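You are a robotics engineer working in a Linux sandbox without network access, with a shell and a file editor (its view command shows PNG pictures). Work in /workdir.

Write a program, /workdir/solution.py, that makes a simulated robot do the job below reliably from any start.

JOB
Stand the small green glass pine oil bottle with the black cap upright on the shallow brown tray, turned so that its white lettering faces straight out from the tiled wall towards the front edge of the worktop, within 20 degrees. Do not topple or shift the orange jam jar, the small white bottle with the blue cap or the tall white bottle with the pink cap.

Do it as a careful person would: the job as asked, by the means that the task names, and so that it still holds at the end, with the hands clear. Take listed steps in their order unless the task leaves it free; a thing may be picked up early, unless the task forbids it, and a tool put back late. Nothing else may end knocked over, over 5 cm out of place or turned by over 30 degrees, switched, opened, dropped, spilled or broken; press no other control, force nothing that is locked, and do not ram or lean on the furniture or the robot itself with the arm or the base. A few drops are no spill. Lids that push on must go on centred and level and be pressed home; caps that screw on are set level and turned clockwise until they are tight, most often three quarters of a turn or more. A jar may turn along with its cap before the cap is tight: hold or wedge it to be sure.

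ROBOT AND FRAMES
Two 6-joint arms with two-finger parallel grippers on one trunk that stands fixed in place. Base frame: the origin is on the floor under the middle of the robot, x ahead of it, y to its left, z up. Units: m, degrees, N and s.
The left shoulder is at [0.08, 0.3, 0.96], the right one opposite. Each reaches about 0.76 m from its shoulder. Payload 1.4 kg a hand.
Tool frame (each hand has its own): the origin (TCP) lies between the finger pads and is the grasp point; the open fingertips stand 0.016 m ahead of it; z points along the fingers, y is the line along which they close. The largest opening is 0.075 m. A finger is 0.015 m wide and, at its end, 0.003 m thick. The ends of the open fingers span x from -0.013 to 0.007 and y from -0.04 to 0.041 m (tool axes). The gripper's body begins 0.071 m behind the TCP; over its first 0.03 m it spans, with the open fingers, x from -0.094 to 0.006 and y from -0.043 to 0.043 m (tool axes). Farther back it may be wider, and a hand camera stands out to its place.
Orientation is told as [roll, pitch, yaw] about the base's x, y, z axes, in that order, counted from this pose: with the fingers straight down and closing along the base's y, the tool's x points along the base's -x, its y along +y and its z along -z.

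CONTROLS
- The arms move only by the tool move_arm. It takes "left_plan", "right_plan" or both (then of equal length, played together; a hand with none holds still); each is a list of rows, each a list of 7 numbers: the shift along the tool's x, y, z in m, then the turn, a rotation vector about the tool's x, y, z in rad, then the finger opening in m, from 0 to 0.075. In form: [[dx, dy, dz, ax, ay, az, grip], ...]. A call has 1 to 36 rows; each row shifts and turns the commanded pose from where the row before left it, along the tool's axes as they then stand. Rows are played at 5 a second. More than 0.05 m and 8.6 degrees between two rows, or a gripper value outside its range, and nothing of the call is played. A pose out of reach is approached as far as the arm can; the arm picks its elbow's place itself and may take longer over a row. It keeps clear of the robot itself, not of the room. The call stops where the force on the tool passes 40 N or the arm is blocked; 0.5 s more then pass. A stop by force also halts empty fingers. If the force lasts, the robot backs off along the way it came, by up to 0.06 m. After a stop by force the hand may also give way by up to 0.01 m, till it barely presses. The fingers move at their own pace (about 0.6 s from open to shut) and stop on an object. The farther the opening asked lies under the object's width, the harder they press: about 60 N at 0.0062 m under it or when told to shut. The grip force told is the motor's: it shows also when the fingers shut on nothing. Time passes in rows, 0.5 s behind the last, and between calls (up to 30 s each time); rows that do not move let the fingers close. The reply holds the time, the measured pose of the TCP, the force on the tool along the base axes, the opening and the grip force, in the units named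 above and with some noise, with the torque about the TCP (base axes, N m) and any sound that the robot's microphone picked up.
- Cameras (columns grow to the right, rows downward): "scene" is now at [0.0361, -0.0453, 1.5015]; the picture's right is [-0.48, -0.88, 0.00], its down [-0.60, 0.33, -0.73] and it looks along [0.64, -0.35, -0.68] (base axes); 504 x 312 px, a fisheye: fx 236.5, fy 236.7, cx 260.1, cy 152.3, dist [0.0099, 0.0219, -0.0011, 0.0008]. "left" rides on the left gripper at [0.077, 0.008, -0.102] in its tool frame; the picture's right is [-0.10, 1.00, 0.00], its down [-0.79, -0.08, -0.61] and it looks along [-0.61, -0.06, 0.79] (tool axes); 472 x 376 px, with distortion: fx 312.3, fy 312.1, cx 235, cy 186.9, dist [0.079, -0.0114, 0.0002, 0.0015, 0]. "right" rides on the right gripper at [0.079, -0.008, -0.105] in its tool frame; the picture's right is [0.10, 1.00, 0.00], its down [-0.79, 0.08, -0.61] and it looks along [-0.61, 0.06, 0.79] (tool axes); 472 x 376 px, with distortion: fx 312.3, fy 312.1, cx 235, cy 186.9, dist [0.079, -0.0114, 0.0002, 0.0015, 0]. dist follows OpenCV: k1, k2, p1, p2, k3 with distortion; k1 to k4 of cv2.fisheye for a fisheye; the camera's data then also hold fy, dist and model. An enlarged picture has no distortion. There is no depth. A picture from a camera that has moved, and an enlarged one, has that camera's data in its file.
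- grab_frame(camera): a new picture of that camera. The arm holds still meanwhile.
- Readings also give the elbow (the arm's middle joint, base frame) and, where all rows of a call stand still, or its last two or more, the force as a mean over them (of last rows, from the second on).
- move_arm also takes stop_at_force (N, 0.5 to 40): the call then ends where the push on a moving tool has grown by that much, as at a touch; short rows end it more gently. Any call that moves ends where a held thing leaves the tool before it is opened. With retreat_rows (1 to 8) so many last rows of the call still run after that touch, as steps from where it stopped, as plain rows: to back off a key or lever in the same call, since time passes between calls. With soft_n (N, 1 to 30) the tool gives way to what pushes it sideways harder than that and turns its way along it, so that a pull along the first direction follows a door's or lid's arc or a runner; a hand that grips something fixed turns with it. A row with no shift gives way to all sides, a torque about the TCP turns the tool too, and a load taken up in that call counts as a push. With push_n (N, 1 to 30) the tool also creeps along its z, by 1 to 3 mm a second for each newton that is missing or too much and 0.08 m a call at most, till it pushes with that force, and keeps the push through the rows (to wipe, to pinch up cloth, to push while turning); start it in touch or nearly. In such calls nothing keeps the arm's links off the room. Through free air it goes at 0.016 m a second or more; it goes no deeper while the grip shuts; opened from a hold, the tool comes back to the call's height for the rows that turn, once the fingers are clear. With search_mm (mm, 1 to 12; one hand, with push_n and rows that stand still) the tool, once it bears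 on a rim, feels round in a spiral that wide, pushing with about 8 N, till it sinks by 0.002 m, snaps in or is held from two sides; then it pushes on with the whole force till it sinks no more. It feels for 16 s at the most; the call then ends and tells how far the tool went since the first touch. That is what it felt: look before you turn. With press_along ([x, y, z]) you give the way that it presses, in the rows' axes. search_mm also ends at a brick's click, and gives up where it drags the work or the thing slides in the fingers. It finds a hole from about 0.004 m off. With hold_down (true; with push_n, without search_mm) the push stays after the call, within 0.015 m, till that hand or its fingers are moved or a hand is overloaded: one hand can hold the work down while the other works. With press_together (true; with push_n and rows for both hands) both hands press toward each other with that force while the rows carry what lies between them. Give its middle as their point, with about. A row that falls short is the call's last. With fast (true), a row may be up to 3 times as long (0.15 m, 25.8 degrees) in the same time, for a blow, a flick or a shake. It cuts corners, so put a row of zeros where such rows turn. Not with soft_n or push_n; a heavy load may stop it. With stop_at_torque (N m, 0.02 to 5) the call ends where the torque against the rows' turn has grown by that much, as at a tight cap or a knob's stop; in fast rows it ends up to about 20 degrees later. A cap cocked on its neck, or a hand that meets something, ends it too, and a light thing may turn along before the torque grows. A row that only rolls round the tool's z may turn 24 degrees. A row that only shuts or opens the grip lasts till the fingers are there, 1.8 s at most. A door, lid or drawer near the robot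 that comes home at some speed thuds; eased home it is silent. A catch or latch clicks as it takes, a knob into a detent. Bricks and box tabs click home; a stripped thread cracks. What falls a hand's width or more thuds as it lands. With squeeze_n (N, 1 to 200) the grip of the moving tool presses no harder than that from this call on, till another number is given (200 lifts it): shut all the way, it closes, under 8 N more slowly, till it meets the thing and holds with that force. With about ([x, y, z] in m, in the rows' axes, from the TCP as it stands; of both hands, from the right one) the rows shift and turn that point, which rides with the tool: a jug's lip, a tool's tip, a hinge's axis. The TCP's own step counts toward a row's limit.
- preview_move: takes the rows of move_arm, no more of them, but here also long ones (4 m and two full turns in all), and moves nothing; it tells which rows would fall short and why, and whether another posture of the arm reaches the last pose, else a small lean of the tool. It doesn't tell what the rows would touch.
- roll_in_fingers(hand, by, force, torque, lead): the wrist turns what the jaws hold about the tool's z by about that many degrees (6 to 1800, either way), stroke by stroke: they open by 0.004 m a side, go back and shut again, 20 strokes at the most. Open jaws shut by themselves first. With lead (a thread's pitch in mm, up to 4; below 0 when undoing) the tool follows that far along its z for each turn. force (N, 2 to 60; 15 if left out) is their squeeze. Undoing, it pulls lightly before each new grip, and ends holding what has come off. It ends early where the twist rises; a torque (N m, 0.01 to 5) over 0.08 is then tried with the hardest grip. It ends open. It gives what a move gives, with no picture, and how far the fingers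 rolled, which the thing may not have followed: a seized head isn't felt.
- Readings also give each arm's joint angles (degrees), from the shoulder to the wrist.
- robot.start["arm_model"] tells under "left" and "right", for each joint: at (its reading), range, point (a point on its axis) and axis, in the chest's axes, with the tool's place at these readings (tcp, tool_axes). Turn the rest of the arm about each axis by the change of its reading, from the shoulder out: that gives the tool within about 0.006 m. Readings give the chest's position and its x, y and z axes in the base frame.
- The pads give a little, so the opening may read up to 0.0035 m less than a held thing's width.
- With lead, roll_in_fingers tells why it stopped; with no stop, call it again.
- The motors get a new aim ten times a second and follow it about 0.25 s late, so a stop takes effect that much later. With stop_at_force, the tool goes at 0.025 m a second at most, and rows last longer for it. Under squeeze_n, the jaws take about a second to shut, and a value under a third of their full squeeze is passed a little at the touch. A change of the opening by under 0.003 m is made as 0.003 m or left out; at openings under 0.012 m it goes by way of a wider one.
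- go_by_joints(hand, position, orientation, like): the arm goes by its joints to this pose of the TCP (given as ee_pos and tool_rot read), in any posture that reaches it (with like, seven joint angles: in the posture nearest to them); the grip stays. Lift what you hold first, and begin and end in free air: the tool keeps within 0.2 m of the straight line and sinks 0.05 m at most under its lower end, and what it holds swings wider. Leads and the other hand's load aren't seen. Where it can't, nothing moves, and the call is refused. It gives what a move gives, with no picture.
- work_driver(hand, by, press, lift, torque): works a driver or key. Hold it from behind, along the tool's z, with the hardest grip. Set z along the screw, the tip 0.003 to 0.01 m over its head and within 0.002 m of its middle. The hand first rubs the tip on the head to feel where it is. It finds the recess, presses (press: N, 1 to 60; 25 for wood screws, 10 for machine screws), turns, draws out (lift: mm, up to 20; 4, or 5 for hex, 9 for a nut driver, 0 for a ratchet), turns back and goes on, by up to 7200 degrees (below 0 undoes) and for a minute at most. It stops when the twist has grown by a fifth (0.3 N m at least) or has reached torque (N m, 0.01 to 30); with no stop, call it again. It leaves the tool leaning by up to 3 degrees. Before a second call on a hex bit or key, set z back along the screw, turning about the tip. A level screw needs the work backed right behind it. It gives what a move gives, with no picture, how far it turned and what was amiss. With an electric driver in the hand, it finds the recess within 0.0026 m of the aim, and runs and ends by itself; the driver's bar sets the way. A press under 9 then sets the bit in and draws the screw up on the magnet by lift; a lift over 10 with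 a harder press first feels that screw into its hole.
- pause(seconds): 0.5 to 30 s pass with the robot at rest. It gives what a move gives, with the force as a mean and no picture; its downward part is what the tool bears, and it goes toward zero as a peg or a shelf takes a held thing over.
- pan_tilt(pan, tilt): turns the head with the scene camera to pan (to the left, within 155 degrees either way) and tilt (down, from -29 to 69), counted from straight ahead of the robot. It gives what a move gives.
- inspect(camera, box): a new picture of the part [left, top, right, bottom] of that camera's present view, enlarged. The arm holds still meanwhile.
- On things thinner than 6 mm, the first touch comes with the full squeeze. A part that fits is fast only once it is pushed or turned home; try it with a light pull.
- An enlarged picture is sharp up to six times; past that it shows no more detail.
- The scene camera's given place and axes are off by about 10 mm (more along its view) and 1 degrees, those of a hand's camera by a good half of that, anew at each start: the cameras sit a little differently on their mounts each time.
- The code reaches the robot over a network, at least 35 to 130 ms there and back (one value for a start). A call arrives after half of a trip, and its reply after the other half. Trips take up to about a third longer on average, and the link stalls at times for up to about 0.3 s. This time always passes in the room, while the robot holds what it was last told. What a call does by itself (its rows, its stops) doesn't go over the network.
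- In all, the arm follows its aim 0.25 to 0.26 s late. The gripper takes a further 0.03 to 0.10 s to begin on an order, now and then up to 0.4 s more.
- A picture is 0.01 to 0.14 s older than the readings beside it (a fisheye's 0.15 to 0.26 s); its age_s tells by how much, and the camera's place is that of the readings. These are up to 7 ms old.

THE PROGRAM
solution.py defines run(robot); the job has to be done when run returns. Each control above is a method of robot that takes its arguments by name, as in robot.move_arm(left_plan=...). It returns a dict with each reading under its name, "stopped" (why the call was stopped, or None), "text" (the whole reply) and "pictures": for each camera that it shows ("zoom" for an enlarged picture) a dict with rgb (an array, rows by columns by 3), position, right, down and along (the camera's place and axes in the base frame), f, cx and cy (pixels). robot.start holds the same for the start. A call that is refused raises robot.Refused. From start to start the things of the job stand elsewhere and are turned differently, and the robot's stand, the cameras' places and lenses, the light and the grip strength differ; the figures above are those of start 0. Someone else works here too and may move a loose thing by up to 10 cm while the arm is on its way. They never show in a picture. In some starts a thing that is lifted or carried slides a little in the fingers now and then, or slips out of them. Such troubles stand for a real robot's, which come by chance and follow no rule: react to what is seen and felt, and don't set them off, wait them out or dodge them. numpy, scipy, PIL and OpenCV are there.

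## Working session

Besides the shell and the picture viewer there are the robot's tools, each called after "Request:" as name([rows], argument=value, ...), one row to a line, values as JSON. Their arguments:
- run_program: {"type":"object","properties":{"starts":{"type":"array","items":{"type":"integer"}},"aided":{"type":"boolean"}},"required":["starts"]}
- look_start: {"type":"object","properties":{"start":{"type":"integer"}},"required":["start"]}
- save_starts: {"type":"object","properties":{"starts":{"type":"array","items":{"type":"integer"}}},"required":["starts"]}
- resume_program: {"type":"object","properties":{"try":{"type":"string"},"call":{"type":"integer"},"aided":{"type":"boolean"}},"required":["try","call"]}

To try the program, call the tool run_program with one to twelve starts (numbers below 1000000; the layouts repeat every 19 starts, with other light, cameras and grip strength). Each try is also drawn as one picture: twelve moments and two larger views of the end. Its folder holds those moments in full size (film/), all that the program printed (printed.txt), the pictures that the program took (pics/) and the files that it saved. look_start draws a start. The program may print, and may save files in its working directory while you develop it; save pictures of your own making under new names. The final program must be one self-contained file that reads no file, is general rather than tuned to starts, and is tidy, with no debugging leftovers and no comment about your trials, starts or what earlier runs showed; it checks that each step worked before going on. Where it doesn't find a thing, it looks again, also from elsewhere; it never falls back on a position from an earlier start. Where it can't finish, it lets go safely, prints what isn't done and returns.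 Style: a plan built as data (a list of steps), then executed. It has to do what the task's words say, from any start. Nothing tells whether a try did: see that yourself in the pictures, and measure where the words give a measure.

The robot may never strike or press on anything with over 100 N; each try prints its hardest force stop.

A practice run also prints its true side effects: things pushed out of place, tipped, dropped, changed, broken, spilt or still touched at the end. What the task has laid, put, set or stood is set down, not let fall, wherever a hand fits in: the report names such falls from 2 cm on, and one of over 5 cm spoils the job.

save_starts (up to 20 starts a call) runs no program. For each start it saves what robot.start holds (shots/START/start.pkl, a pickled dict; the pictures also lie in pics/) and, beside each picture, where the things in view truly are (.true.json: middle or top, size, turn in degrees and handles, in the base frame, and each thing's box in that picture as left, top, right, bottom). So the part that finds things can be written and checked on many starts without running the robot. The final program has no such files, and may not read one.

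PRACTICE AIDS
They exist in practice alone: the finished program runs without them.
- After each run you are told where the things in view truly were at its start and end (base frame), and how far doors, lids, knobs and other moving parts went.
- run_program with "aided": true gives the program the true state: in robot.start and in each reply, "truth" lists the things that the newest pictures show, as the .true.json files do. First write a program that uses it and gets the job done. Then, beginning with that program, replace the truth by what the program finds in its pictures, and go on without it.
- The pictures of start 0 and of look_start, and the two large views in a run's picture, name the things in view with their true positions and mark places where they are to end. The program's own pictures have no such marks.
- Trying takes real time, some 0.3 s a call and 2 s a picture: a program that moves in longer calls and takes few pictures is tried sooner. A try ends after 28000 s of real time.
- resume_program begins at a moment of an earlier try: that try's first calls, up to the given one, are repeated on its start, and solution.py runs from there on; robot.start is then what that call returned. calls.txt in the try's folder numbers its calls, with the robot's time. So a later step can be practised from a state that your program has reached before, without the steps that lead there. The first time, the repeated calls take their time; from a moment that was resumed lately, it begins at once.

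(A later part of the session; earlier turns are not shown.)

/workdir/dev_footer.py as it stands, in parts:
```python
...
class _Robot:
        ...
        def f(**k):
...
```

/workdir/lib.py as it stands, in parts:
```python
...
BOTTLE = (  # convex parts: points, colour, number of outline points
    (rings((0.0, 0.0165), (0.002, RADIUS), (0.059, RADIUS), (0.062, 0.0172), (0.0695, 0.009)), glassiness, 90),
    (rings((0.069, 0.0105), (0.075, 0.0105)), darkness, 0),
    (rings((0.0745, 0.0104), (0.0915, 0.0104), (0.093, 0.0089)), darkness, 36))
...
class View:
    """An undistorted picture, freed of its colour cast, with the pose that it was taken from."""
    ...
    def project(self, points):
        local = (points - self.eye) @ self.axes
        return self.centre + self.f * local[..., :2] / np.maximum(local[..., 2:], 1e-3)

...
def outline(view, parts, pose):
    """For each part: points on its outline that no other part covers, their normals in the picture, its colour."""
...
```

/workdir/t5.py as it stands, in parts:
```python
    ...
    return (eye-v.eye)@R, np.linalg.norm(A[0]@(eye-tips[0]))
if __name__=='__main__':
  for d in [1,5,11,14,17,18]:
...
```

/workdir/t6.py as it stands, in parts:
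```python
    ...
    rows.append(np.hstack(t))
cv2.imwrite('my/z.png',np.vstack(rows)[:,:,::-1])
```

Request:
run_program(starts=[1,5,8,9,11,14,16,17], aided=true)

```text
start 1: the program ran to its end; ended at 81 s after 52 calls; force stops 0; side effects: none; picture: runs/010_start1/film.png
truly, at the start (base frame, m): pine oil bottle middle [0.68, 0.15, 0.959], turned -40.0 degrees; finds tray middle [0.52, -0.04, 0.921], turned -90.0 degrees; ink remover bottle middle [0.54, -0.1, 0.968], turned -90.0 degrees; preserve jar middle [0.672, -0.003, 0.966], turned -45.0 degrees; silk wash bottle middle [0.577, -0.256, 1.005], turned 31.0 degrees; scouring sponge middle [0.628, 0.249, 0.987]; sponge middle [0.625, 0.24, 0.928]; dish cloth middle [0.641, 0.249, 0.953], its own corners [[0.64, 0.297, 0.946], [0.634, 0.291, 0.947], [0.569, 0.276, 0.941], [0.585, 0.281, 0.95]], 38% lying open; lid middle [0.68, 0.15, 0.997], turned -40.0 degrees
truly, at the end (base frame, m): pine oil bottle middle [0.521, -0.01, 0.963], turned -96.0 degrees; finds tray middle [0.52, -0.04, 0.921], turned -90.0 degrees; ink remover bottle middle [0.54, -0.1, 0.968], turned -90.0 degrees; preserve jar middle [0.672, -0.003, 0.966], turned -45.0 degrees; silk wash bottle middle [0.577, -0.256, 1.005], turned 31.0 degrees; scouring sponge middle [0.628, 0.249, 0.987]; sponge middle [0.625, 0.24, 0.928]; dish cloth middle [0.641, 0.249, 0.953], its own corners [[0.64, 0.297, 0.946], [0.634, 0.291, 0.947], [0.569, 0.276, 0.941], [0.585, 0.281, 0.95]], 38% lying open; room light switch middle [0.245, -0.79, 1.174], turned to 10.0 degrees (shut -10.0, open 10.0); lid middle [0.521, -0.01, 1.001], turned -96.0 degrees; second filling valve middle [0.408, -0.672, 1.368], turned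 to -0.0 degrees (shut 0.0, open 90.0)
truly, parts that move: tap spout turns from -37 (shut) to 20 (open) degrees: -37 at the start, -37 to -37 on the way, -37 at the end; cold tap turns from 0 (shut) to 90 (open) degrees: 0 at the start, 0 to 0 on the way, 0 at the end; hot tap turns from 0 (shut) to 90 (open) degrees: -0 at the start, -0 to -0 on the way, -0 at the end; room light switch turns from -10 (shut) to 10 (open) degrees: 10 at the start, 10 to 10 on the way, 10 at the end; second filling valve turns from 0 (shut) to 90 (open) degrees: -0 at the start, -0 to -0 on the way, -0 at the end
Done: the bottle stands on the tray with its lettering facing out from the wall.

start 5: the program ran to its end; ended at 83 s after 54 calls; force stops 0; side effects: none; picture: runs/010_start5/film.png
truly, at the start (base frame, m): pine oil bottle middle [0.68, 0.15, 0.959], turned -40.0 degrees; finds tray middle [0.52, -0.04, 0.921], turned -90.0 degrees; ink remover bottle middle [0.54, -0.1, 0.968], turned -90.0 degrees; preserve jar middle [0.683, -0.144, 0.966], turned 75.0 degrees; silk wash bottle middle [0.566, -0.321, 1.005], turned -158.0 degrees; scouring sponge middle [0.628, 0.249, 0.987]; sponge middle [0.625, 0.24, 0.928]; dish cloth middle [0.641, 0.249, 0.953], its own corners [[0.64, 0.297, 0.946], [0.634, 0.291, 0.947], [0.569, 0.276, 0.941], [0.585, 0.281, 0.95]], 38% lying open
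truly, at the end (base frame, m): pine oil bottle middle [0.526, -0.023, 0.963], turned -90.0 degrees; finds tray middle [0.52, -0.04, 0.921], turned -90.0 degrees; ink remover bottle middle [0.54, -0.1, 0.968], turned -90.0 degrees; preserve jar middle [0.683, -0.144, 0.966], turned 75.0 degrees; silk wash bottle middle [0.566, -0.321, 1.005], turned -158.0 degrees; scouring sponge middle [0.628, 0.249, 0.988]; sponge middle [0.625, 0.24, 0.928]; dish cloth middle [0.641, 0.249, 0.953], its own corners [[0.64, 0.297, 0.946], [0.634, 0.291, 0.947], [0.569, 0.276, 0.941], [0.585, 0.281, 0.95]], 38% lying open; room light switch middle [0.245, -0.79, 1.174], turned to 10.0 degrees (shut -10.0, open 10.0); lid middle [0.526, -0.023, 1.001], turned -90.0 degrees; second filling valve middle [0.408, -0.672, 1.368], turned to -0.0 degrees (shut 0.0, open 90.0)
truly, parts that move: tap spout turns from -37 (shut) to 20 (open) degrees: -37 at the start, -37 to -37 on the way, -37 at the end; cold tap turns from 0 (shut) to 90 (open) degrees: 0 at the start, 0 to 0 on the way, 0 at the end; hot tap turns from 0 (shut) to 90 (open) degrees: -0 at the start, -0 to -0 on the way, -0 at the end; room light switch turns from -10 (shut) to 10 (open) degrees: 10 at the start, 10 to 10 on the way, 10 at the end; second filling valve turns from 0 (shut) to 90 (open) degrees: -0 at the start, -0 to -0 on the way, -0 at the end
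Done: the bottle stands on the tray with its lettering facing out from the wall.

start 8: the program ran to its end; ended at 151 s after 140 calls; force stops 0; side effects: none; picture: runs/010_start8/film.png
truly, at the start (base frame, m): pine oil bottle middle [0.68, 0.15, 0.959], turned -40.0 degrees; finds tray middle [0.52, -0.04, 0.921], turned -90.0 degrees; ink remover bottle middle [0.54, -0.1, 0.968], turned -90.0 degrees; preserve jar middle [0.669, 0.041, 0.966], turned -1.0 degrees; silk wash bottle middle [0.558, -0.221, 1.005], turned 172.0 degrees; scouring sponge middle [0.628, 0.249, 0.987]; sponge middle [0.625, 0.24, 0.928]; dish cloth middle [0.641, 0.249, 0.953], its own corners [[0.64, 0.297, 0.946], [0.634, 0.291, 0.947], [0.569, 0.276, 0.941], [0.585, 0.281, 0.95]], 38% lying open; lid middle [0.68, 0.15, 0.997], turned -40.0 degrees
truly, at the end (base frame, m): pine oil bottle middle [0.52, -0.017, 0.963], turned -90.0 degrees; finds tray middle [0.52, -0.04, 0.921], turned -90.0 degrees; ink remover bottle middle [0.54, -0.1, 0.968], turned -90.0 degrees; preserve jar middle [0.669, 0.041, 0.966], turned -1.0 degrees; silk wash bottle middle [0.558, -0.221, 1.005], turned 172.0 degrees; scouring sponge middle [0.635, 0.25, 0.988]; sponge middle [0.629, 0.241, 0.928]; dish cloth middle [0.645, 0.251, 0.952], its own corners [[0.643, 0.298, 0.946], [0.637, 0.292, 0.947], [0.572, 0.276, 0.941], [0.588, 0.282, 0.95]], 36% lying open; lid middle [0.52, -0.017, 1.001], turned -90.0 degrees; second filling valve middle [0.408, -0.672, 1.368], turned to -0.0 degrees (shut 0.0, open 90.0)
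truly, parts that move: tap spout turns from -37 (shut) to 20 (open) degrees: -37 at the start, -37 to -37 on the way, -37 at the end; cold tap turns from 0 (shut) to 90 (open) degrees: 0 at the start, 0 to 0 on the way, 0 at the end; hot tap turns from 0 (shut) to 90 (open) degrees: -0 at the start, -0 to -0 on the way, -0 at the end; second filling valve turns from 0 (shut) to 90 (open) degrees: -0 at the start, -0 to -0 on the way, -0 at the end
Could not look round: the tray is not to be seen.
Could not look round: the tray is not to be seen.
Could not look round: the tray is not to be seen.
Could not look round: the tray is not to be seen.
Could not look round: the tray is not to be seen.
Could not look round: the tray is not to be seen.
Not done: could not look round: the tray is not to be seen.

start 9: the program ran to its end; ended at 317 s after 196 calls; force stops 0; side effects: none; picture: runs/010_start9/film.png
truly, at the start (base frame, m): pine oil bottle middle [0.68, 0.15, 0.959], turned -40.0 degrees; finds tray middle [0.52, -0.04, 0.921], turned -90.0 degrees; ink remover bottle middle [0.54, -0.1, 0.968], turned -90.0 degrees; preserve jar middle [0.697, 0.045, 0.966], turned 91.0 degrees; silk wash bottle middle [0.551, -0.312, 1.005], turned -139.0 degrees; scouring sponge middle [0.628, 0.249, 0.987]; sponge middle [0.625, 0.24, 0.928]; dish cloth middle [0.641, 0.249, 0.953], its own corners [[0.64, 0.297, 0.946], [0.634, 0.291, 0.947], [0.569, 0.276, 0.941], [0.585, 0.281, 0.95]], 38% lying open; lid middle [0.68, 0.15, 0.997], turned -40.0 degrees
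truly, at the end (base frame, m): pine oil bottle middle [0.526, -0.018, 0.963], turned -92.0 degrees; finds tray middle [0.52, -0.04, 0.921], turned -90.0 degrees; ink remover bottle middle [0.54, -0.1, 0.968], turned -90.0 degrees; preserve jar middle [0.697, 0.045, 0.966], turned 91.0 degrees; silk wash bottle middle [0.551, -0.312, 1.005], turned -139.0 degrees; scouring sponge middle [0.634, 0.253, 0.988]; sponge middle [0.625, 0.24, 0.928]; dish cloth middle [0.641, 0.25, 0.952], its own corners [[0.64, 0.297, 0.946], [0.634, 0.292, 0.948], [0.569, 0.277, 0.94], [0.585, 0.281, 0.95]], 37% lying open; room light switch middle [0.245, -0.79, 1.174], turned to 10.0 degrees (shut -10.0, open 10.0); lid middle [0.526, -0.018, 1.001], turned -92.0 degrees; second filling valve middle [0.408, -0.672, 1.368], turned to -0.0 degrees (shut 0.0, open 90.0)
truly, parts that move: tap spout turns from -37 (shut) to 20 (open) degrees: -37 at the start, -37 to -37 on the way, -37 at the end; cold tap turns from 0 (shut) to 90 (open) degrees: 0 at the start, 0 to 0 on the way, 0 at the end; hot tap turns from 0 (shut) to 90 (open) degrees: -0 at the start, -0 to -0 on the way, -0 at the end; second filling valve turns from 0 (shut) to 90 (open) degrees: -0 at the start, -0 to -0 on the way, -0 at the end; room light switch turns from -10 (shut) to 10 (open) degrees: 10 at the start, 10 to 10 on the way, 10 at the end
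Could not sight the tray: the hand camera doesn't find the tray.
Could not sight the tray: the hand camera doesn't find the tray.
Could not sight the tray: the hand camera doesn't find the tray.
Could not sight the tray: the hand camera doesn't find the tray.
Could not sight the tray: the hand camera doesn't find the tray.
Not done: the bottle is not on the tray.

start 11: the program ran to its end; ended at 274 s after 162 calls; force stops 1, the hardest at 40 N; side effects: sponge yellow was pushed out of place; dishcloth was pushed out of place; sponge pink was pushed out of place; picture: runs/010_start11/film.png
truly, at the start (base frame, m): pine oil bottle middle [0.68, 0.15, 0.959], turned -40.0 degrees; finds tray middle [0.52, -0.04, 0.921], turned -90.0 degrees; ink remover bottle middle [0.54, -0.1, 0.968], turned -90.0 degrees; preserve jar middle [0.701, -0.093, 0.966], turned -60.0 degrees; silk wash bottle middle [0.584, -0.261, 1.005], turned 165.0 degrees; scouring sponge middle [0.628, 0.249, 0.987]; sponge middle [0.625, 0.24, 0.928]; dish cloth middle [0.641, 0.249, 0.953], its own corners [[0.64, 0.297, 0.946], [0.634, 0.291, 0.947], [0.569, 0.276, 0.941], [0.585, 0.281, 0.95]], 38% lying open; room light switch middle [0.245, -0.79, 1.174], turned to 10.0 degrees (shut -10.0, open 10.0); lid middle [0.68, 0.15, 0.997], turned -40.0 degrees; second filling valve middle [0.408, -0.672, 1.368], turned to -0.0 degrees (shut 0.0, open 90.0); tap spout middle [0.731, 0.436, 1.105], turned to -37.0 degrees (shut -37.0, open 20.0)
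truly, at the end (base frame, m): pine oil bottle middle [0.68, 0.15, 0.959], turned -40.0 degrees; finds tray middle [0.52, -0.04, 0.921], turned -90.0 degrees; ink remover bottle middle [0.54, -0.1, 0.968], turned -90.0 degrees; preserve jar middle [0.701, -0.093, 0.966], turned -60.0 degrees; silk wash bottle middle [0.584, -0.261, 1.005], turned 165.0 degrees; scouring sponge middle [0.532, 0.283, 0.986]; sponge middle [0.525, 0.275, 0.928]; dish cloth middle [0.542, 0.283, 0.952], its own corners [[0.547, 0.329, 0.946], [0.541, 0.324, 0.947], [0.475, 0.32, 0.94], [0.492, 0.324, 0.95]], 35% lying open; lid middle [0.68, 0.15, 0.997], turned -40.0 degrees; second filling valve middle [0.408, -0.672, 1.368], turned to -0.0 degrees (shut 0.0, open 90.0); tap spout middle [0.731, 0.436, 1.105], turned to -37.0 degrees (shut -37.0, open 20.0)
truly, parts that move: room light switch turns from -10 (shut) to 10 (open) degrees: 10 at the start, 10 to 10 on the way, 10 at the end; second filling valve turns from 0 (shut) to 90 (open) degrees: -0 at the start, -0 to -0 on the way, -0 at the end; tap spout turns from -37 (shut) to 20 (open) degrees: -37 at the start, -37 to -37 on the way, -37 at the end; cold tap turns from 0 (shut) to 90 (open) degrees: 0 at the start, 0 to 0 on the way, 0 at the end; hot tap turns from 0 (shut) to 90 (open) degrees: -0 at the start, -0 to -0 on the way, -0 at the end
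Could not bring the fingers round the bottle: the left hand stays 0.013 m from where it is sent.
While getting clear: the left arm was stopped: stopped in row 3 (left hand): the force on the tool passed its limit at 40 N (the readings are from after the stop); the commanded pose is now the measured one.
Could not bring the fingers round the bottle: the left hand stays 0.012 m from where it is sent.
Could not close in: the left hand stays 0.024 m from where it is sent.
Could not close in: the left hand stays 0.023 m from where it is sent.
Could not close in: the left hand stays 0.030 m from where it is sent.
Could not close in: the left hand stays 0.023 m from where it is sent.
Not done: the bottle is not on the tray; the bottle is not facing out from the wall.

start 14: the program ran to its end; ended at 198 s after 140 calls; force stops 1, the hardest at 48 N; side effects: none; picture: runs/010_start14/film.png
truly, at the start (base frame, m): pine oil bottle middle [0.68, 0.15, 0.959], turned -40.0 degrees; finds tray middle [0.52, -0.04, 0.921], turned -90.0 degrees; ink remover bottle middle [0.54, -0.1, 0.968], turned -90.0 degrees; preserve jar middle [0.625, -0.062, 0.966], turned -169.0 degrees; silk wash bottle middle [0.559, -0.225, 1.005], turned 151.0 degrees; scouring sponge middle [0.628, 0.249, 0.987]; sponge middle [0.625, 0.24, 0.928]; dish cloth middle [0.641, 0.249, 0.953], its own corners [[0.64, 0.297, 0.946], [0.634, 0.291, 0.947], [0.569, 0.276, 0.941], [0.585, 0.281, 0.95]], 38% lying open; room light switch middle [0.245, -0.79, 1.174], turned to 10.0 degrees (shut -10.0, open 10.0); lid middle [0.68, 0.15, 0.997], turned -40.0 degrees; second filling valve middle [0.408, -0.672, 1.368], turned to -0.0 degrees (shut 0.0, open 90.0)
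truly, at the end (base frame, m): pine oil bottle middle [0.523, -0.021, 0.963], turned -90.0 degrees; finds tray middle [0.52, -0.04, 0.921], turned -90.0 degrees; ink remover bottle middle [0.54, -0.1, 0.968], turned -90.0 degrees; preserve jar middle [0.625, -0.062, 0.966], turned -169.0 degrees; silk wash bottle middle [0.559, -0.225, 1.005], turned 151.0 degrees
truly, parts that move: room light switch turns from -10 (shut) to 10 (open) degrees: 10 at the start, 10 to 10 on the way, 10 at the end; second filling valve turns from 0 (shut) to 90 (open) degrees: -0 at the start, -0 to -0 on the way, -0 at the end; tap spout turns from -37 (shut) to 20 (open) degrees: -37 at the start, -37 to -37 on the way, -37 at the end; cold tap turns from 0 (shut) to 90 (open) degrees: 0 at the start, 0 to 0 on the way, 0 at the end; hot tap turns from 0 (shut) to 90 (open) degrees: -0 at the start, -0 to -0 on the way, -0 at the end
Could not sight the tray: the hand camera doesn't find the tray.
Could not sight the tray: the hand camera doesn't find the tray.
Could not sight the tray: the left arm was stopped: stopped in row 9 (left hand): the force on the tool passed its limit at 48 N (the readings are from after the stop) (hand on the robot's body); the commanded pose is now the measured one.
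Done: the bottle stands on the tray with its lettering facing out from the wall.

start 16: the program ran to its end; ended at 91 s after 59 calls; force stops 0; side effects: none; picture: runs/010_start16/film.png
truly, at the start (base frame, m): pine oil bottle middle [0.68, 0.15, 0.959], turned -40.0 degrees; finds tray middle [0.52, -0.04, 0.921], turned -90.0 degrees; ink remover bottle middle [0.54, -0.1, 0.968], turned -90.0 degrees; preserve jar middle [0.694, -0.058, 0.966], turned -81.0 degrees; silk wash bottle middle [0.58, -0.246, 1.005], turned 111.0 degrees; room light switch middle [0.245, -0.79, 1.174], turned to 10.0 degrees (shut -10.0, open 10.0); second filling valve middle [0.408, -0.672, 1.368], turned to -0.0 degrees (shut 0.0, open 90.0); scouring sponge middle [0.628, 0.249, 0.987]
truly, at the end (base frame, m): pine oil bottle middle [0.528, -0.022, 0.963], turned -91.0 degrees; finds tray middle [0.52, -0.04, 0.921], turned -90.0 degrees; ink remover bottle middle [0.54, -0.1, 0.968], turned -90.0 degrees; preserve jar middle [0.694, -0.058, 0.966], turned -81.0 degrees; silk wash bottle middle [0.58, -0.246, 1.005], turned 111.0 degrees; scouring sponge middle [0.628, 0.249, 0.988]; sponge middle [0.625, 0.24, 0.928]
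truly, parts that move: room light switch turns from -10 (shut) to 10 (open) degrees: 10 at the start, 10 to 10 on the way, 10 at the end; second filling valve turns from 0 (shut) to 90 (open) degrees: -0 at the start, -0 to -0 on the way, -0 at the end; tap spout turns from -37 (shut) to 20 (open) degrees: -37 at the start, -37 to -37 on the way, -37 at the end; cold tap turns from 0 (shut) to 90 (open) degrees: 0 at the start, 0 to 0 on the way, 0 at the end; hot tap turns from 0 (shut) to 90 (open) degrees: -0 at the start, -0 to -0 on the way, -0 at the end
Done: the bottle stands on the tray with its lettering facing out from the wall.

start 17: the program ran to its end; ended at 149 s after 139 calls; force stops 0; side effects: none; picture: runs/010_start17/film.png
truly, at the start (base frame, m): pine oil bottle middle [0.68, 0.15, 0.959], turned -40.0 degrees; finds tray middle [0.52, -0.04, 0.921], turned -90.0 degrees; ink remover bottle middle [0.54, -0.1, 0.968], turned -90.0 degrees; preserve jar middle [0.674, 0.016, 0.966], turned 155.0 degrees; silk wash bottle middle [0.582, -0.333, 1.005], turned 6.0 degrees; scouring sponge middle [0.628, 0.249, 0.987]; sponge middle [0.625, 0.24, 0.928]; dish cloth middle [0.641, 0.249, 0.953], its own corners [[0.64, 0.297, 0.946], [0.634, 0.291, 0.947], [0.569, 0.276, 0.941], [0.585, 0.281, 0.95]], 38% lying open; room light switch middle [0.245, -0.79, 1.174], turned to 10.0 degrees (shut -10.0, open 10.0); lid middle [0.68, 0.15, 0.997], turned -40.0 degrees; second filling valve middle [0.408, -0.672, 1.368], turned to -0.0 degrees (shut 0.0, open 90.0)
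truly, at the end (base frame, m): pine oil bottle middle [0.521, -0.009, 0.963], turned -89.0 degrees; finds tray middle [0.52, -0.04, 0.921], turned -90.0 degrees; ink remover bottle middle [0.54, -0.1, 0.968], turned -90.0 degrees; preserve jar middle [0.674, 0.016, 0.966], turned 155.0 degrees; silk wash bottle middle [0.582, -0.333, 1.005], turned 6.0 degrees; scouring sponge middle [0.628, 0.249, 0.988]; sponge middle [0.625, 0.24, 0.928]; dish cloth middle [0.641, 0.249, 0.953], its own corners [[0.64, 0.297, 0.946], [0.634, 0.291, 0.947], [0.569, 0.276, 0.941], [0.585, 0.281, 0.95]], 38% lying open; lid middle [0.521, -0.009, 1.001], turned -89.0 degrees; second filling valve middle [0.408, -0.672, 1.368], turned to -0.0 degrees (shut 0.0, open 90.0)
truly, parts that move: room light switch turns from -10 (shut) to 10 (open) degrees: 10 at the start, 10 to 10 on the way, 10 at the end; second filling valve turns from 0 (shut) to 90 (open) degrees: -0 at the start, -0 to -0 on the way, -0 at the end; tap spout turns from -37 (shut) to 20 (open) degrees: -37 at the start, -37 to -37 on the way, -37 at the end; cold tap turns from 0 (shut) to 90 (open) degrees: 0 at the start, 0 to 0 on the way, 0 at the end; hot tap turns from 0 (shut) to 90 (open) degrees: -0 at the start, -0 to -0 on the way, -0 at the end
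Could not look round: the tray is not to be seen.
Could not look round: the tray is not to be seen.
Could not look round: the tray is not to be seen.
Could not look round: the tray is not to be seen.
Could not look round: the tray is not to be seen.
Could not look round: the tray is not to be seen.
Not done: could not look round: the tray is not to be seen.
```

```bash
cd /workdir && cut -c1-200 runs/010_start11/log.txt | sed -n '1,62p'; echo; cut -c1-200 runs/010_start14/log.txt | grep -v '^==' | sed -n '1,16p'; grep -B3 -A3 '!!' runs/010_start14/log.txt | cut -c1-200
```

```text
== survey () #0
   pic2 fit ([684, 136, 904], 'lean', [0.2, 0.4], 'dir', -130.0, 0.61, 0.85) 0.1 B [680, 150, 959] yaw -40.0 tilt 0
   tray [516, -55, 913] 89.8 facing 180.0 {'pile': [620, 225], 'jam ': [702, -109], 'blue': [534, -113], 'pink': [565, -268]} bottle [674, 133, 913] ['the bottle is not on the tray', 'the bottle is no
== choose a hand () #5
   choice 7.8 left tilt 55.0 head 5.0 -45.0 goal [516, -25, 917] 180.0 elbow 52.3 0.5
== check the hand camera () #5
   #7 t6.5 mv [315, 302, 1091] err [9, -1, -53] [0.2, -19.7, -0.1] sag [-0.2, -0.1, 0.3, 0.2, -0.2, -0.2] w 0.0749 B [680, 150, 959] yaw -40.0 tilt 0
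   #8 t9.7 mv [411, 126, 1138] err [0, 2, -5] [0.5, 0.8, -0.2] sag [0.2, 0.1, -0.5, 0.2, 0.5, 0.2] w 0.0749 B [680, 150, 959] yaw -40.0 tilt 0
   mount [4, 3, 0]
== sight the tray () #9
   #10 t13.8 mv [384, 73, 1131] err [-4, 0, -12] [-2.0, -3.0, 0.4] sag [-0.2, 0.4, -1.8, 0.8, 0.1, -0.2] w 0.0749 B [680, 150, 959] yaw -40.0 tilt 0
   #11 t15.2 mv [383, 77, 1134] err [-6, 4, -9] [-1.8, -2.8, 0.2] sag [-0.2, 0.1, -1.1, 0.3, 0.0, -0.1] w 0.0749 B [680, 150, 959] yaw -40.0 tilt 0
   #13 t18.2 mv [417, 106, 1131] err [-9, 4, -12] [-3.4, -5.9, 1.1] sag [0.0, -0.0, -0.3, 0.4, 0.2, 0.0] w 0.0749 B [680, 150, 959] yaw -40.0 tilt 0
   #14 t19.9 mv [419, 102, 1130] err [-7, 1, -13] [-3.1, -5.2, 1.3] sag [-0.0, -0.6, 1.0, -0.8, 0.1, 0.0] w 0.0749 B [680, 150, 959] yaw -40.0 tilt 0
   #16 t24.2 mv [340, -2, 1126] err [-2, 6, -18] [-4.8, -5.0, -1.4] sag [0.0, 0.3, -1.2, 0.5, 0.0, 0.2] w 0.0749 B [680, 150, 959] yaw -40.0 tilt 0
   #17 t25.9 mv [335, 2, 1128] err [-7, 10, -15] [-4.5, -4.3, -0.9] sag [0.0, 0.0, -0.5, 0.1, -0.0, -0.0] w 0.0749 B [680, 150, 959] yaw -40.0 tilt 0
   learn [-2, -62, 31] [-8.1, -3.9, 3.2] left ([1, 3, 5], [0.2, -1.7, 2.2]) dq [1.1, -1.3, -2.0, -2.9, -1.0, 3.2] [-7, -9, -4] q 0.62
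== choose the grasp () #18
   choice 7.8 left tilt 55.0 head 5.0 -45.0 goal [516, -25, 917] 180.0 elbow 48.8 0.4
== hover before the bottle (0.15, 0.04) #18
   #19 t30.6 mv [528, 121, 1147] err [0, 0, 4] [-0.1, -0.3, 0.1] sag [0.0, -0.3, 0.8, -0.6, -0.1, -0.0] w 0.066 B [680, 150, 959] yaw -40.0 tilt 0
   #20 t33.3 mv [527, 121, 987] err [-1, 0, -3] [-0.0, 0.3, 0.0] sag [0.0, -0.3, 0.3, -0.4, -0.1, -0.2] w 0.066 B [680, 150, 959] yaw -40.0 tilt 0
   pic8 fit ([688, 113, 904], 'lean', [-5.0, 0.6], 'dir', -133.9, 0.6, 0.77) 0.3 B [680, 150, 959] yaw -40.0 tilt 0
   learn [-15, 20, 10] [0.6, 5.0, -0.0] left ([-8, 1, 1], [-0.0, 6.3, -0.3]) dq [-0.0, -1.1, -1.9, -5.6, -2.3, 1.9] [-19, -14, -3] q 0.6
== close in (0.085, 0.02) #21
   #22 t36.3 mv [595, 125, 972] err [-1, 0, 3] [0.3, -0.4, -0.0] sag [-0.2, 0.2, -0.1, -0.1, -0.4, 0.0] w 0.066 B [680, 150, 959] yaw -40.0 tilt 0
   pic9 fit ([686, 136, 915], 'lean', [0.2, -0.2], 'dir', -134.0, 0.61, 0.78) 0.3 B [680, 150, 959] yaw -40.0 tilt 0
   learn [-12, -3, -2] [-0.2, -0.2, 0.0] left ([-6, -1, -1], [-0.2, 0.2, -1.0]) dq [0.4, -1.1, -1.9, -6.0, -1.0, 2.5] [-23, -16, -3] q 0.61
== line up (0.045, 0.005) #23
   #24 t38.7 mv [639, 132, 964] err [0, 1, 8] [-0.5, -0.5, -0.3] sag [0.1, 0.8, 0.4, -0.5, 0.2, 0.1] w 0.066 B [680, 150, 959] yaw -40.0 tilt 0
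   #25 t40.1 mv [639, 131, 948] err [0, 0, -8] [0.1, 0.3, 0.1] sag [0.0, 0.4, -0.5, 0.4, 0.0, 0.0] w 0.066 B [680, 150, 959] yaw -40.0 tilt 0
   #26 t41.5 mv [637, 131, 952] err [-1, 0, -4] [0.2, 1.0, 0.1] sag [0.0, -0.3, 0.3, -0.8, 0.0, -0.1] w 0.066 B [680, 150, 959] yaw -40.0 tilt 0
   pic10 fit ([679, 133, 916], 'lean', [0.0, -0.1], 'dir', -132.0, 0.59, 0.67) 0.2 B [680, 150, 959] yaw -40.0 tilt 0
   learn [-5, 0, -2] [-0.1, -0.0, 0.0] left ([-3, 0, -1], [-0.2, 0.2, -0.3]) dq [0.5, -0.8, -2.5, -6.0, -0.6, 2.6] [-25, -16, -3] q 0.59
== bring the fingers round the bottle () #27
   #28 t44.6 mv [653, 141, 865] err [-28, 7, -87] [3.1, 10.2, -0.7] sag [0.0, -2.6, 1.6, -2.2, 0.2, 0.1] w 0.066 B [680, 150, 959] yaw -40.0 tilt 0
   #29 t48.7 mv [681, 134, 993] err [0, 0, 42] [-1.8, -7.0, 0.1] sag [-0.1, 2.8, -3.1, 2.7, -0.2, -0.2] w 0.066 B [680, 150, 959] yaw -40.0 tilt 0
   #30 t51.3 mv [680, 133, 963] err [0, -1, 12] [-1.1, -3.6, -0.6] sag [-0.1, 3.0, -2.6, 4.0, 0.2, -0.1] w 0.0658 B [680, 150, 959] yaw -40.0 tilt 0
   #31 t53.3 mv [679, 135, 960] err [-2, 1, 8] [-0.2, -2.8, -0.4] sag [-0.1, 1.6, 0.6, 3.9, 0.0, 0.3] w 0.0658 B [680, 150, 959] yaw -40.0 tilt 0
   TROUBLE the left hand stays 0.013 m from where it is sent
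== recover () #31
   #33 t57.1 mv [635, 133, 1062] err [16, 3, 67] [-2.2, -10.6, 0.8] sag [0.3, 4.0, 1.9, 4.0, -0.9, 1.2] w 0.0658 B [680, 150, 959] yaw -40.0 tilt 0
   !! stopped in row 3 (left hand): the force on the tool passed its limit at 40 N (the readings are from after the stop); the commanded pose is now the measured one .9] stops so far: 1, the hardest a
   #34 t58.2 mv [632, 132, 1091] err [-2, -1, -52] [-0.4, -4.1, -0.0] sag [0.3, 4.0, 1.9, 4.0, -0.9, 1.2] w 0.066 B [680, 150, 959] yaw -40.0 tilt 0
== survey () #34
   pic13 fit None 0.1 B [680, 150, 959] yaw -40.0 tilt 0
   pic16 fit ([680, 140, 905], 'lean', [0.1, -0.7], 'dir', -130.0, 0.55, 0.84) 0.1 B [680, 150, 959] yaw -40.0 tilt 0
   tray [516, -55, 913] 89.8 facing 180.0 {'pile': [525, 270], 'jam ': [698, -106], 'blue': [530, -112], 'pink': [590, -281]} bottle [671, 137, 913] ['the bottle is not on the tray', 'the bottle is no
== choose a hand () #44
   choice 6.6 left tilt 60.0 head -0.0 -50.0 goal [516, -25, 917] 180.0 elbow 44.7 0.2
== check the hand camera () #44
   mount [4, 3, 0]
== sight the tray () #44
   #45 t66.4 mv [630, 126, 1024] err [-2, -6, -119] [4.1, 16.4, -0.7] sag [0.1, -4.0, 4.0, -4.0, 0.1, 0.1] w 0.066 B [680, 150, 959] yaw -40.0 tilt 0
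   #46 t70.3 mv [363, 53, 1138] err [-6, 4, -5] [-5.9, -6.4, 0.0] sag [0.7, -3.6, 4.0, -4.0, 1.6, -0.1] w 0.066 B [680, 150, 959] yaw -40.0 tilt 0
   #47 t72.3 mv [366, 50, 1130] err [-3, 2, -14] [-3.5, -6.2, 0.1] sag [0.5, -4.0, 4.0, -4.0, 1.1, -0.1] w 0.066 B [680, 150, 959] yaw -40.0 tilt 0
   learn [10, 0, -2] [-0.3, -0.4, 0.5] left ([6, -1, -2], [-0.5, -0.1, 0.0]) dq [0.6, -0.7, -2.1, -6.6, -0.2, 3.0] [-25, -18, -4] q 0.58
== choose the grasp () #48
   choice 6.6 left tilt 60.0 head -0.0 -50.0 goal [516, -25, 917] 180.0 elbow 44.5 0.3
== hover before the bottle (0.15, 0.04) #48
   #49 t77.0 mv [523, 136, 1151] err [-2, -1, 8] [-0.2, -1.1, 0.4] sag [0.1, -3.4, 4.0, -4.0, 0.3, -0.4] w 0.066 B [680, 150, 959] yaw -40.0 tilt 0
   #50 t79.6 mv [514, 140, 1000] err [-11, 3, 1] [-0.1, 0.2, -0.1] sag [-0.1, -1.0, 1.1, -3.7, 0.3, -0.5] w 0.066 B [680, 150, 959] yaw -40.0 tilt 0

   pic2 fit ([686, 149, 914], 'lean', [0.0, -0.2], 'dir', -130.0, 0.6, 0.86) 0.1 B [680, 150, 959] yaw -40.0 tilt 0
   tray [516, -41, 921] 89.3 facing 179.5 {'blue': [533, -102], 'jam ': [621, -66], 'pile': [625, 240], 'pink': [566, -232]} bottle [678, 147, 921] ['the bottle is not on the tray', 'the bottle is not
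   choice 7.8 left tilt 55.0 head 5.0 -45.5 goal [516, -21, 925] 179.5 elbow 50.6 0.5
   #7 t6.5 mv [315, 300, 1096] err [6, 0, -55] [-0.1, -20.2, -0.0] sag [0.1, 0.1, 0.1, -0.2, 0.2, 0.1] w 0.075 B [680, 150, 959] yaw -40.0 tilt 0
   #8 t9.7 mv [413, 130, 1149] err [1, 0, -2] [0.1, 0.3, -0.1] sag [0.2, -0.0, -0.1, -0.1, 0.4, 0.2] w 0.075 B [680, 150, 959] yaw -40.0 tilt 0
   mount [7, -6, -2]
   #10 t13.3 mv [360, 52, 1136] err [-1, 1, -15] [-2.4, -3.4, -0.2] sag [0.0, -0.1, -1.1, 0.5, 0.1, 0.1] w 0.075 B [680, 150, 959] yaw -40.0 tilt 0
   #11 t14.9 mv [353, 57, 1143] err [-7, 6, -8] [-2.8, -3.4, -0.1] sag [-0.0, 0.2, -0.6, 0.3, -0.0, -0.0] w 0.075 B [680, 150, 959] yaw -40.0 tilt 0
   learn [-6, 26, -21] [2.7, 2.9, 0.2] left ([-1, 1, 1], [0.1, 0.7, -0.3]) dq [-0.7, 0.8, 1.0, 1.3, 0.1, -0.4] [2, 4, 1] q 0.64
   choice 7.8 left tilt 55.0 head 5.0 -45.5 goal [516, -21, 925] 179.5 elbow 49.2 0.5
   #13 t17.7 mv [355, 72, 1150] err [0, 2, -2] [-1.8, -2.4, -0.1] sag [0.0, -0.1, 0.7, -0.3, -0.1, 0.1] w 0.066 B [680, 150, 959] yaw -40.0 tilt 0
   #14 t21.1 mv [533, 133, 1149] err [0, -1, -2] [-0.1, 0.1, -0.4] sag [0.0, 0.1, 0.0, 0.3, 0.4, 0.2] w 0.066 B [680, 150, 959] yaw -40.0 tilt 0
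   #15 t23.7 mv [532, 135, 997] err [-1, 0, -1] [0.1, 0.0, 0.3] sag [-0.1, 0.1, -0.1, 0.2, 0.0, -0.0] w 0.066 B [680, 150, 959] yaw -40.0 tilt 0
   pic6 fit ([673, 161, 916], 'lean', [-2.7, -0.3], 'dir', -134.0, 0.7, 0.82) 0.3 B [680, 150, 959] yaw -40.0 tilt 0
   learn [5, -13, 5] [-0.3, 2.7, 0.0] left ([-1, -1, 1], [-0.1, 2.5, 0.3]) dq [0.3, 0.5, 0.4, 3.3, 0.8, 1.0] [8, 3, -1] q 0.7
   #17 t26.3 mv [598, 141, 979] err [1, 0, 1] [0.1, -0.4, 0.1] sag [-0.2, 0.1, -0.1, 0.4, -0.3, 0.0] w 0.066 B [680, 150, 959] yaw -40.0 tilt 0
== recover () #70
   #72 t122.3 mv [90, 269, 1226] err [17, -16, -11] [-8.0, -6.4, -0.1] sag [-0.2, -0.2, 0.8, -0.4, -0.2, -0.5] w 0.0663 B [523, -21, 963] yaw -90.0 tilt 0
   #73 t123.7 mv [94, 264, 1244] err [4, -5, -4] [-0.6, -0.9, 0.2] sag [0.5, -0.4, 0.4, -0.5, 0.2, -0.1] w 0.0663 B [523, -21, 963] yaw -90.0 tilt 0
   !! None 159, 1.224] left joints allow a turn about the tool's z of: [0.0, 0.0] chest position: [-0.0001, 0.0, 0.96] chest axes: [[1.0, 0.0, 0.0], [0.0, 1.0, 0.0], [0.0, 0.0, 1.0]] head pan, tilt: [
   #74 t126.5 mv [175, 225, 1242] err [-132, -77, -6] [-27.7, -62.4, -17.3] sag [-4.0, 4.0, -3.3, -2.2, -4.0, -4.0] w 0.0663 B [523, -21, 963] yaw -90.0 tilt 0
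   #75 t132.5 mv [221, 179, 1114] err [-86, -123, 77] [-25.4, -27.7, -20.2] sag [-4.0, 4.0, -4.0, 3.8, 4.0, -4.0] w 0.0663 B [523, -21, 963] yaw -90.0 tilt 0
== survey () #75
--
== check the hand camera () #89
   mount [7, -6, -2]
== sight the tray () #89
   !! None 59, 1.224] left joints allow a turn about the tool's z of: [0.0, -50.0] chest position: [-0.0001, 0.0, 0.96] chest axes: [[1.0, 0.0, 0.0], [0.0, 1.0, 0.0], [0.0, 0.0, 1.0]] head pan, tilt: 
   #90 t144.3 mv [107, 158, 1171] err [-114, -21, -74] [-10.5, -25.8, -15.7] sag [-4.0, 4.0, -4.0, -3.1, -4.0, -4.0] w 0.0663 B [523, -21, 963] yaw -90.0 tilt 0
   !! None 59, 1.224] left joints allow a turn about the tool's z of: [0.0, -50.0] chest position: [-0.0001, 0.0, 0.96] chest axes: [[1.0, 0.0, 0.0], [0.0, 1.0, 0.0], [0.0, 0.0, 1.0]] head pan, tilt: 
   #91 t145.1 mv [105, 156, 1172] err [75, -163, -74] [-27.3, -14.9, -14.3] sag [-4.0, -4.0, -4.0, -4.0, -4.0, -4.0] w 0.0663 B [523, -21, 963] yaw -90.0 tilt 0
   !! None 9, 1.224] left joints allow a turn about the tool's z of: [10.0, -30.0] chest position: [-0.0001, 0.0, 0.96] chest axes: [[1.0, 0.0, 0.0], [0.0, 1.0, 0.0], [0.0, 0.0, 1.0]] head pan, tilt: 
   #92 t148.3 mv [69, 146, 1179] err [40, -173, -66] [-40.0, -9.3, -21.3] sag [-4.0, -4.0, -4.0, -4.0, -4.0, -4.0] w 0.0663 B [523, -21, 963] yaw -90.0 tilt 0
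   #94 t152.2 mv [32, 54, 1249] err [-37, -92, 4] [-14.4, 48.1, -26.8] sag [4.0, -0.8, -4.0, 4.0, 4.0, -4.0] w 0.0663 B [523, -21, 963] yaw -90.0 tilt 0
   !! None 59, 1.224] left joints allow a turn about the tool's z of: [140.0, 0.0] chest position: [-0.0001, 0.0, 0.96] chest axes: [[1.0, 0.0, 0.0], [0.0, 1.0, 0.0], [0.0, 0.0, 1.0]] head pan, tilt: 
   #95 t153.4 mv [-1, 36, 1270] err [-60, -319, 24] [-58.1, 67.2, -19.7] sag [-4.0, -4.0, -4.0, 4.0, 4.0, -4.0] w 0.0663 B [523, -21, 963] yaw -90.0 tilt 0
   !! None 59, 1.224] left joints allow a turn about the tool's z of: [140.0, 0.0] chest position: [-0.0001, 0.0, 0.96] chest axes: [[1.0, 0.0, 0.0], [0.0, 1.0, 0.0], [0.0, 0.0, 1.0]] head pan, tilt: 
   !! None 59, 1.224] left joints allow a turn about the tool's z of: [140.0, 0.0] chest position: [-0.0001, 0.0, 0.96] chest axes: [[1.0, 0.0, 0.0], [0.0, 1.0, 0.0], [0.0, 0.0, 1.0]] head pan, tilt: 
   #97 t155.2 mv [-1, 36, 1272] err [-60, -320, 27] [-58.3, 67.7, -19.8] sag [-4.0, -4.0, -4.0, 4.0, 4.0, -4.0] w 0.0663 B [523, -21, 963] yaw -90.0 tilt 0
   !! None 59, 1.224] left joints allow a turn about the tool's z of: [140.0, 0.0] chest position: [-0.0001, 0.0, 0.96] chest axes: [[1.0, 0.0, 0.0], [0.0, 1.0, 0.0], [0.0, 0.0, 1.0]] head pan, tilt: 
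   #100 t159.7 mv [32, 60, 1211] err [21, -216, -35] [-63.0, 15.6, -32.4] sag [-4.0, -4.0, -4.0, 4.0, 4.0, -4.0] w 0.0663 B [523, -21, 963] yaw -90.0 tilt 0
   !! None 9, 1.224] left joints allow a turn about the tool's z of: [80.0, -30.0] chest position: [-0.0001, 0.0, 0.96] chest axes: [[1.0, 0.0, 0.0], [0.0, 1.0, 0.0], [0.0, 0.0, 1.0]] head pan, tilt: 
   #101 t160.9 mv [3, 35, 1259] err [-8, -240, 14] [-74.0, 30.4, -37.9] sag [-4.0, -4.0, -4.0, 4.0, 4.0, -4.0] w 0.0663 B [523, -21, 963] yaw -90.0 tilt 0
   TROUBLE the hand camera doesn't find the tray
== recover () #102
   !! None 59, 1.224] left joints allow a turn about the tool's z of: [100.0, 0.0] chest position: [-0.0001, 0.0, 0.96] chest axes: [[1.0, 0.0, 0.0], [0.0, 1.0, 0.0], [0.0, 0.0, 1.0]] head pan, tilt: 
   #104 t164.0 mv [-4, 35, 1291] err [-25, -58, -3] [-4.9, 6.6, -6.0] sag [-4.0, -4.0, -4.0, 4.0, -4.0, -4.0] w 0.0663 B [523, -21, 963] yaw -90.0 tilt 0
   !! None 59, 1.224] left joints allow a turn about the tool's z of: [100.0, 0.0] chest position: [-0.0001, 0.0, 0.96] chest axes: [[1.0, 0.0, 0.0], [0.0, 1.0, 0.0], [0.0, 0.0, 1.0]] head pan, tilt: 
   #105 t164.8 mv [-4, 35, 1291] err [-311, -267, 46] [-97.1, 4.8, -27.9] sag [-4.0, 4.0, -4.0, 4.0, 4.0, -4.0] w 0.0663 B [523, -21, 963] yaw -90.0 tilt 0
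   !! None 159, 1.224] left joints allow a turn about the tool's z of: [80.0, 0.0] chest position: [-0.0001, 0.0, 0.96] chest axes: [[1.0, 0.0, 0.0], [0.0, 1.0, 0.0], [0.0, 0.0, 1.0]] head pan, tilt: 
   #107 t168.2 mv [-24, 118, 1358] err [-331, -184, 321] [-123.1, 21.4, -35.3] sag [-4.0, 4.0, -4.0, 4.0, 4.0, -4.0] w 0.0663 B [523, -21, 963] yaw -90.0 tilt 0
== survey () #107
   pic47 fit ([520, -26, 926], 'lean', [0.6, 0.1], 'dir', 176.0, 0.57, 0.88) 0.1 B [523, -21, 963] yaw -90.0 tilt 0
--
== check the hand camera () #121
   mount [7, -6, -2]
== sight the tray () #121
   !! None 59, 1.224] left joints allow a turn about the tool's z of: [190.0, 0.0] chest position: [-0.0001, 0.0, 0.96] chest axes: [[1.0, 0.0, 0.0], [0.0, 1.0, 0.0], [0.0, 0.0, 1.0]] head pan, tilt: 
   #123 t182.3 mv [-3, 68, 1245] err [-99, -207, 1] [-55.2, 36.2, -11.0] sag [-4.0, 4.0, -4.0, 4.0, 4.0, -4.0] w 0.0663 B [523, -21, 963] yaw -90.0 tilt 0
   !! None , 1.224] left joints allow a turn about the tool's z of: [170.0, -50.0] chest position: [-0.0001, 0.0, 0.96] chest axes: [[1.0, 0.0, 0.0], [0.0, 1.0, 0.0], [0.0, 0.0, 1.0]] head pan, tilt: 
   #124 t183.7 mv [-31, 54, 1305] err [-126, -222, 61] [-64.0, 52.9, -13.8] sag [-4.0, 2.0, -4.0, 4.0, 4.0, -4.0] w 0.0663 B [523, -21, 963] yaw -90.0 tilt 0
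   !! stopped in row 9 (left hand): the force on the tool passed its limit at 48 N (the readings are from after the stop) (hand on the robot's body); the commanded pose is now the measured one rdest a
   #126 t187.6 mv [-15, 69, 1447] err [-154, -224, 203] [-70.5, 110.7, -13.4] sag [-4.0, 2.0, -4.0, 4.0, 4.0, -4.0] w 0.0662 B [523, -21, 963] yaw -90.0 tilt 0
   TROUBLE the left arm was stopped: stopped in row 9 (left hand): the force on the tool passed its limit at 48 N (the readings are from after the stop) (hand on the robot's body); the commanded pose 
== recover () #126
   !! None about the tool's z of: [80.0, 0.0] chest position: [-0.0001, 0.0, 0.96] chest axes: [[1.0, 0.0, 0.0], [0.0, 1.0, 0.0], [0.0, 0.0, 1.0]] head pan, tilt: [0.1, 58.0] stops so far: 1, the hard
   #128 t189.9 mv [-10, 62, 1449] err [-27, -58, -33] [0.7, -0.6, 3.1] sag [-4.0, -4.0, -4.0, 4.0, 4.0, -3.0] w 0.0662 B [523, -21, 963] yaw -90.0 tilt 0
   !! None about the tool's z of: [80.0, 0.0] chest position: [-0.0001, 0.0, 0.96] chest axes: [[1.0, 0.0, 0.0], [0.0, 1.0, 0.0], [0.0, 0.0, 1.0]] head pan, tilt: [0.0, 58.0] stops so far: 1, the hard
   !! None about the tool's z of: [80.0, 0.0] chest position: [-0.0001, 0.0, 0.96] chest axes: [[1.0, 0.0, 0.0], [0.0, 1.0, 0.0], [0.0, 0.0, 1.0]] head pan, tilt: [0.0, 58.0] stops so far: 1, the hard
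   #130 t191.5 mv [-9, 61, 1450] err [-316, -241, 205] [-137.5, 28.4, -11.0] sag [-4.0, 4.0, -4.0, 4.0, 4.0, -4.0] w 0.0662 B [523, -21, 963] yaw -90.0 tilt 0
   !! None bout the tool's z of: [200.0, 0.0] chest position: [-0.0001, 0.0, 0.96] chest axes: [[1.0, 0.0, 0.0], [0.0, 1.0, 0.0], [0.0, 0.0, 1.0]] head pan, tilt: [0.0, 58.1] stops so far: 1, the hard
   !! None bout the tool's z of: [200.0, 0.0] chest position: [-0.0001, 0.0, 0.96] chest axes: [[1.0, 0.0, 0.0], [0.0, 1.0, 0.0], [0.0, 0.0, 1.0]] head pan, tilt: [0.0, 58.1] stops so far: 1, the hard
   #132 t193.2 mv [4, 84, 1444] err [-303, -218, 407] [-148.2, 33.4, -7.5] sag [-4.0, 4.0, -4.0, 4.0, 4.0, -4.0] w 0.0663 B [523, -21, 963] yaw -90.0 tilt 0
== survey () #132
   pic54 fit ([518, -25, 921], 'lean', [1.5, -0.1], 'dir', 176.0, 0.52, 0.87) 0.1 B [523, -21, 963] yaw -90.0 tilt 0
```

```bash
cd /workdir && cat > sh2.py <<'EOF'
import sys,pickle,numpy as np,cv2
from lib import *
def load(d):
    R=pickle.load(open(f'runs/{d}/rec.pkl','rb'))
    for r in R: r['pic']['rgb']=cv2.imdecode(r['pic']['rgb'],1)
    return R
def view(r): return View(r['pic'],r['pose'])
def draw(r,parts=None,pose=None,H=330,text=''):
    im=r['pic']['rgb'].copy(); im=np.uint8(255*(im/255.)**0.8)
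    if pose is not None:
        v=view(r)
        for rim,_,_ in outline(v,parts,pose):
            for p in v.project(rim): cv2.circle(im,(int(p[0]*16),int(p[1]*16)),16,(255,0,255),-1,cv2.LINE_AA,4)
    if r['cam']!='scene': im=im[::-1,::-1]
    im=cv2.resize(im,(int(im.shape[1]*H/im.shape[0]),H),interpolation=cv2.INTER_AREA)
    cv2.putText(im,text,(4,16),0,.5,(255,255,0),1,cv2.LINE_AA); return im
def sheet(ims,n=5):
    rows=[np.hstack(ims[i:i+n]) for i in range(0,len(ims),n)]; w=max(r.shape[1] for r in rows)
    cv2.imwrite('my/z.png',np.vstack([np.pad(r,((0,0),(0,w-r.shape[1]),(0,0))) for r in rows])[:,:,::-1])
if __name__=='__main__':
    ims=[]
    for a in sys.argv[1:]:
        d,ks=a.split(':'); R=load(d)
        for k in map(int,ks.split(',')):
            r=R[k]; f=r['fits'] and r['fits'][0][2]
            ims.append(draw(r,BOTTLE,f[0] if f else None,text=f"{d[-7:]} {k} {r['step'][:18]}"))
    sheet(ims)
EOF
python sh2.py 010_start9:5,6,7 010_start14:5,6,7 010_start11:5,6,7,8,9 010_start8:-2,-1 010_start17:-9,-10
```

```text
(no output)
```

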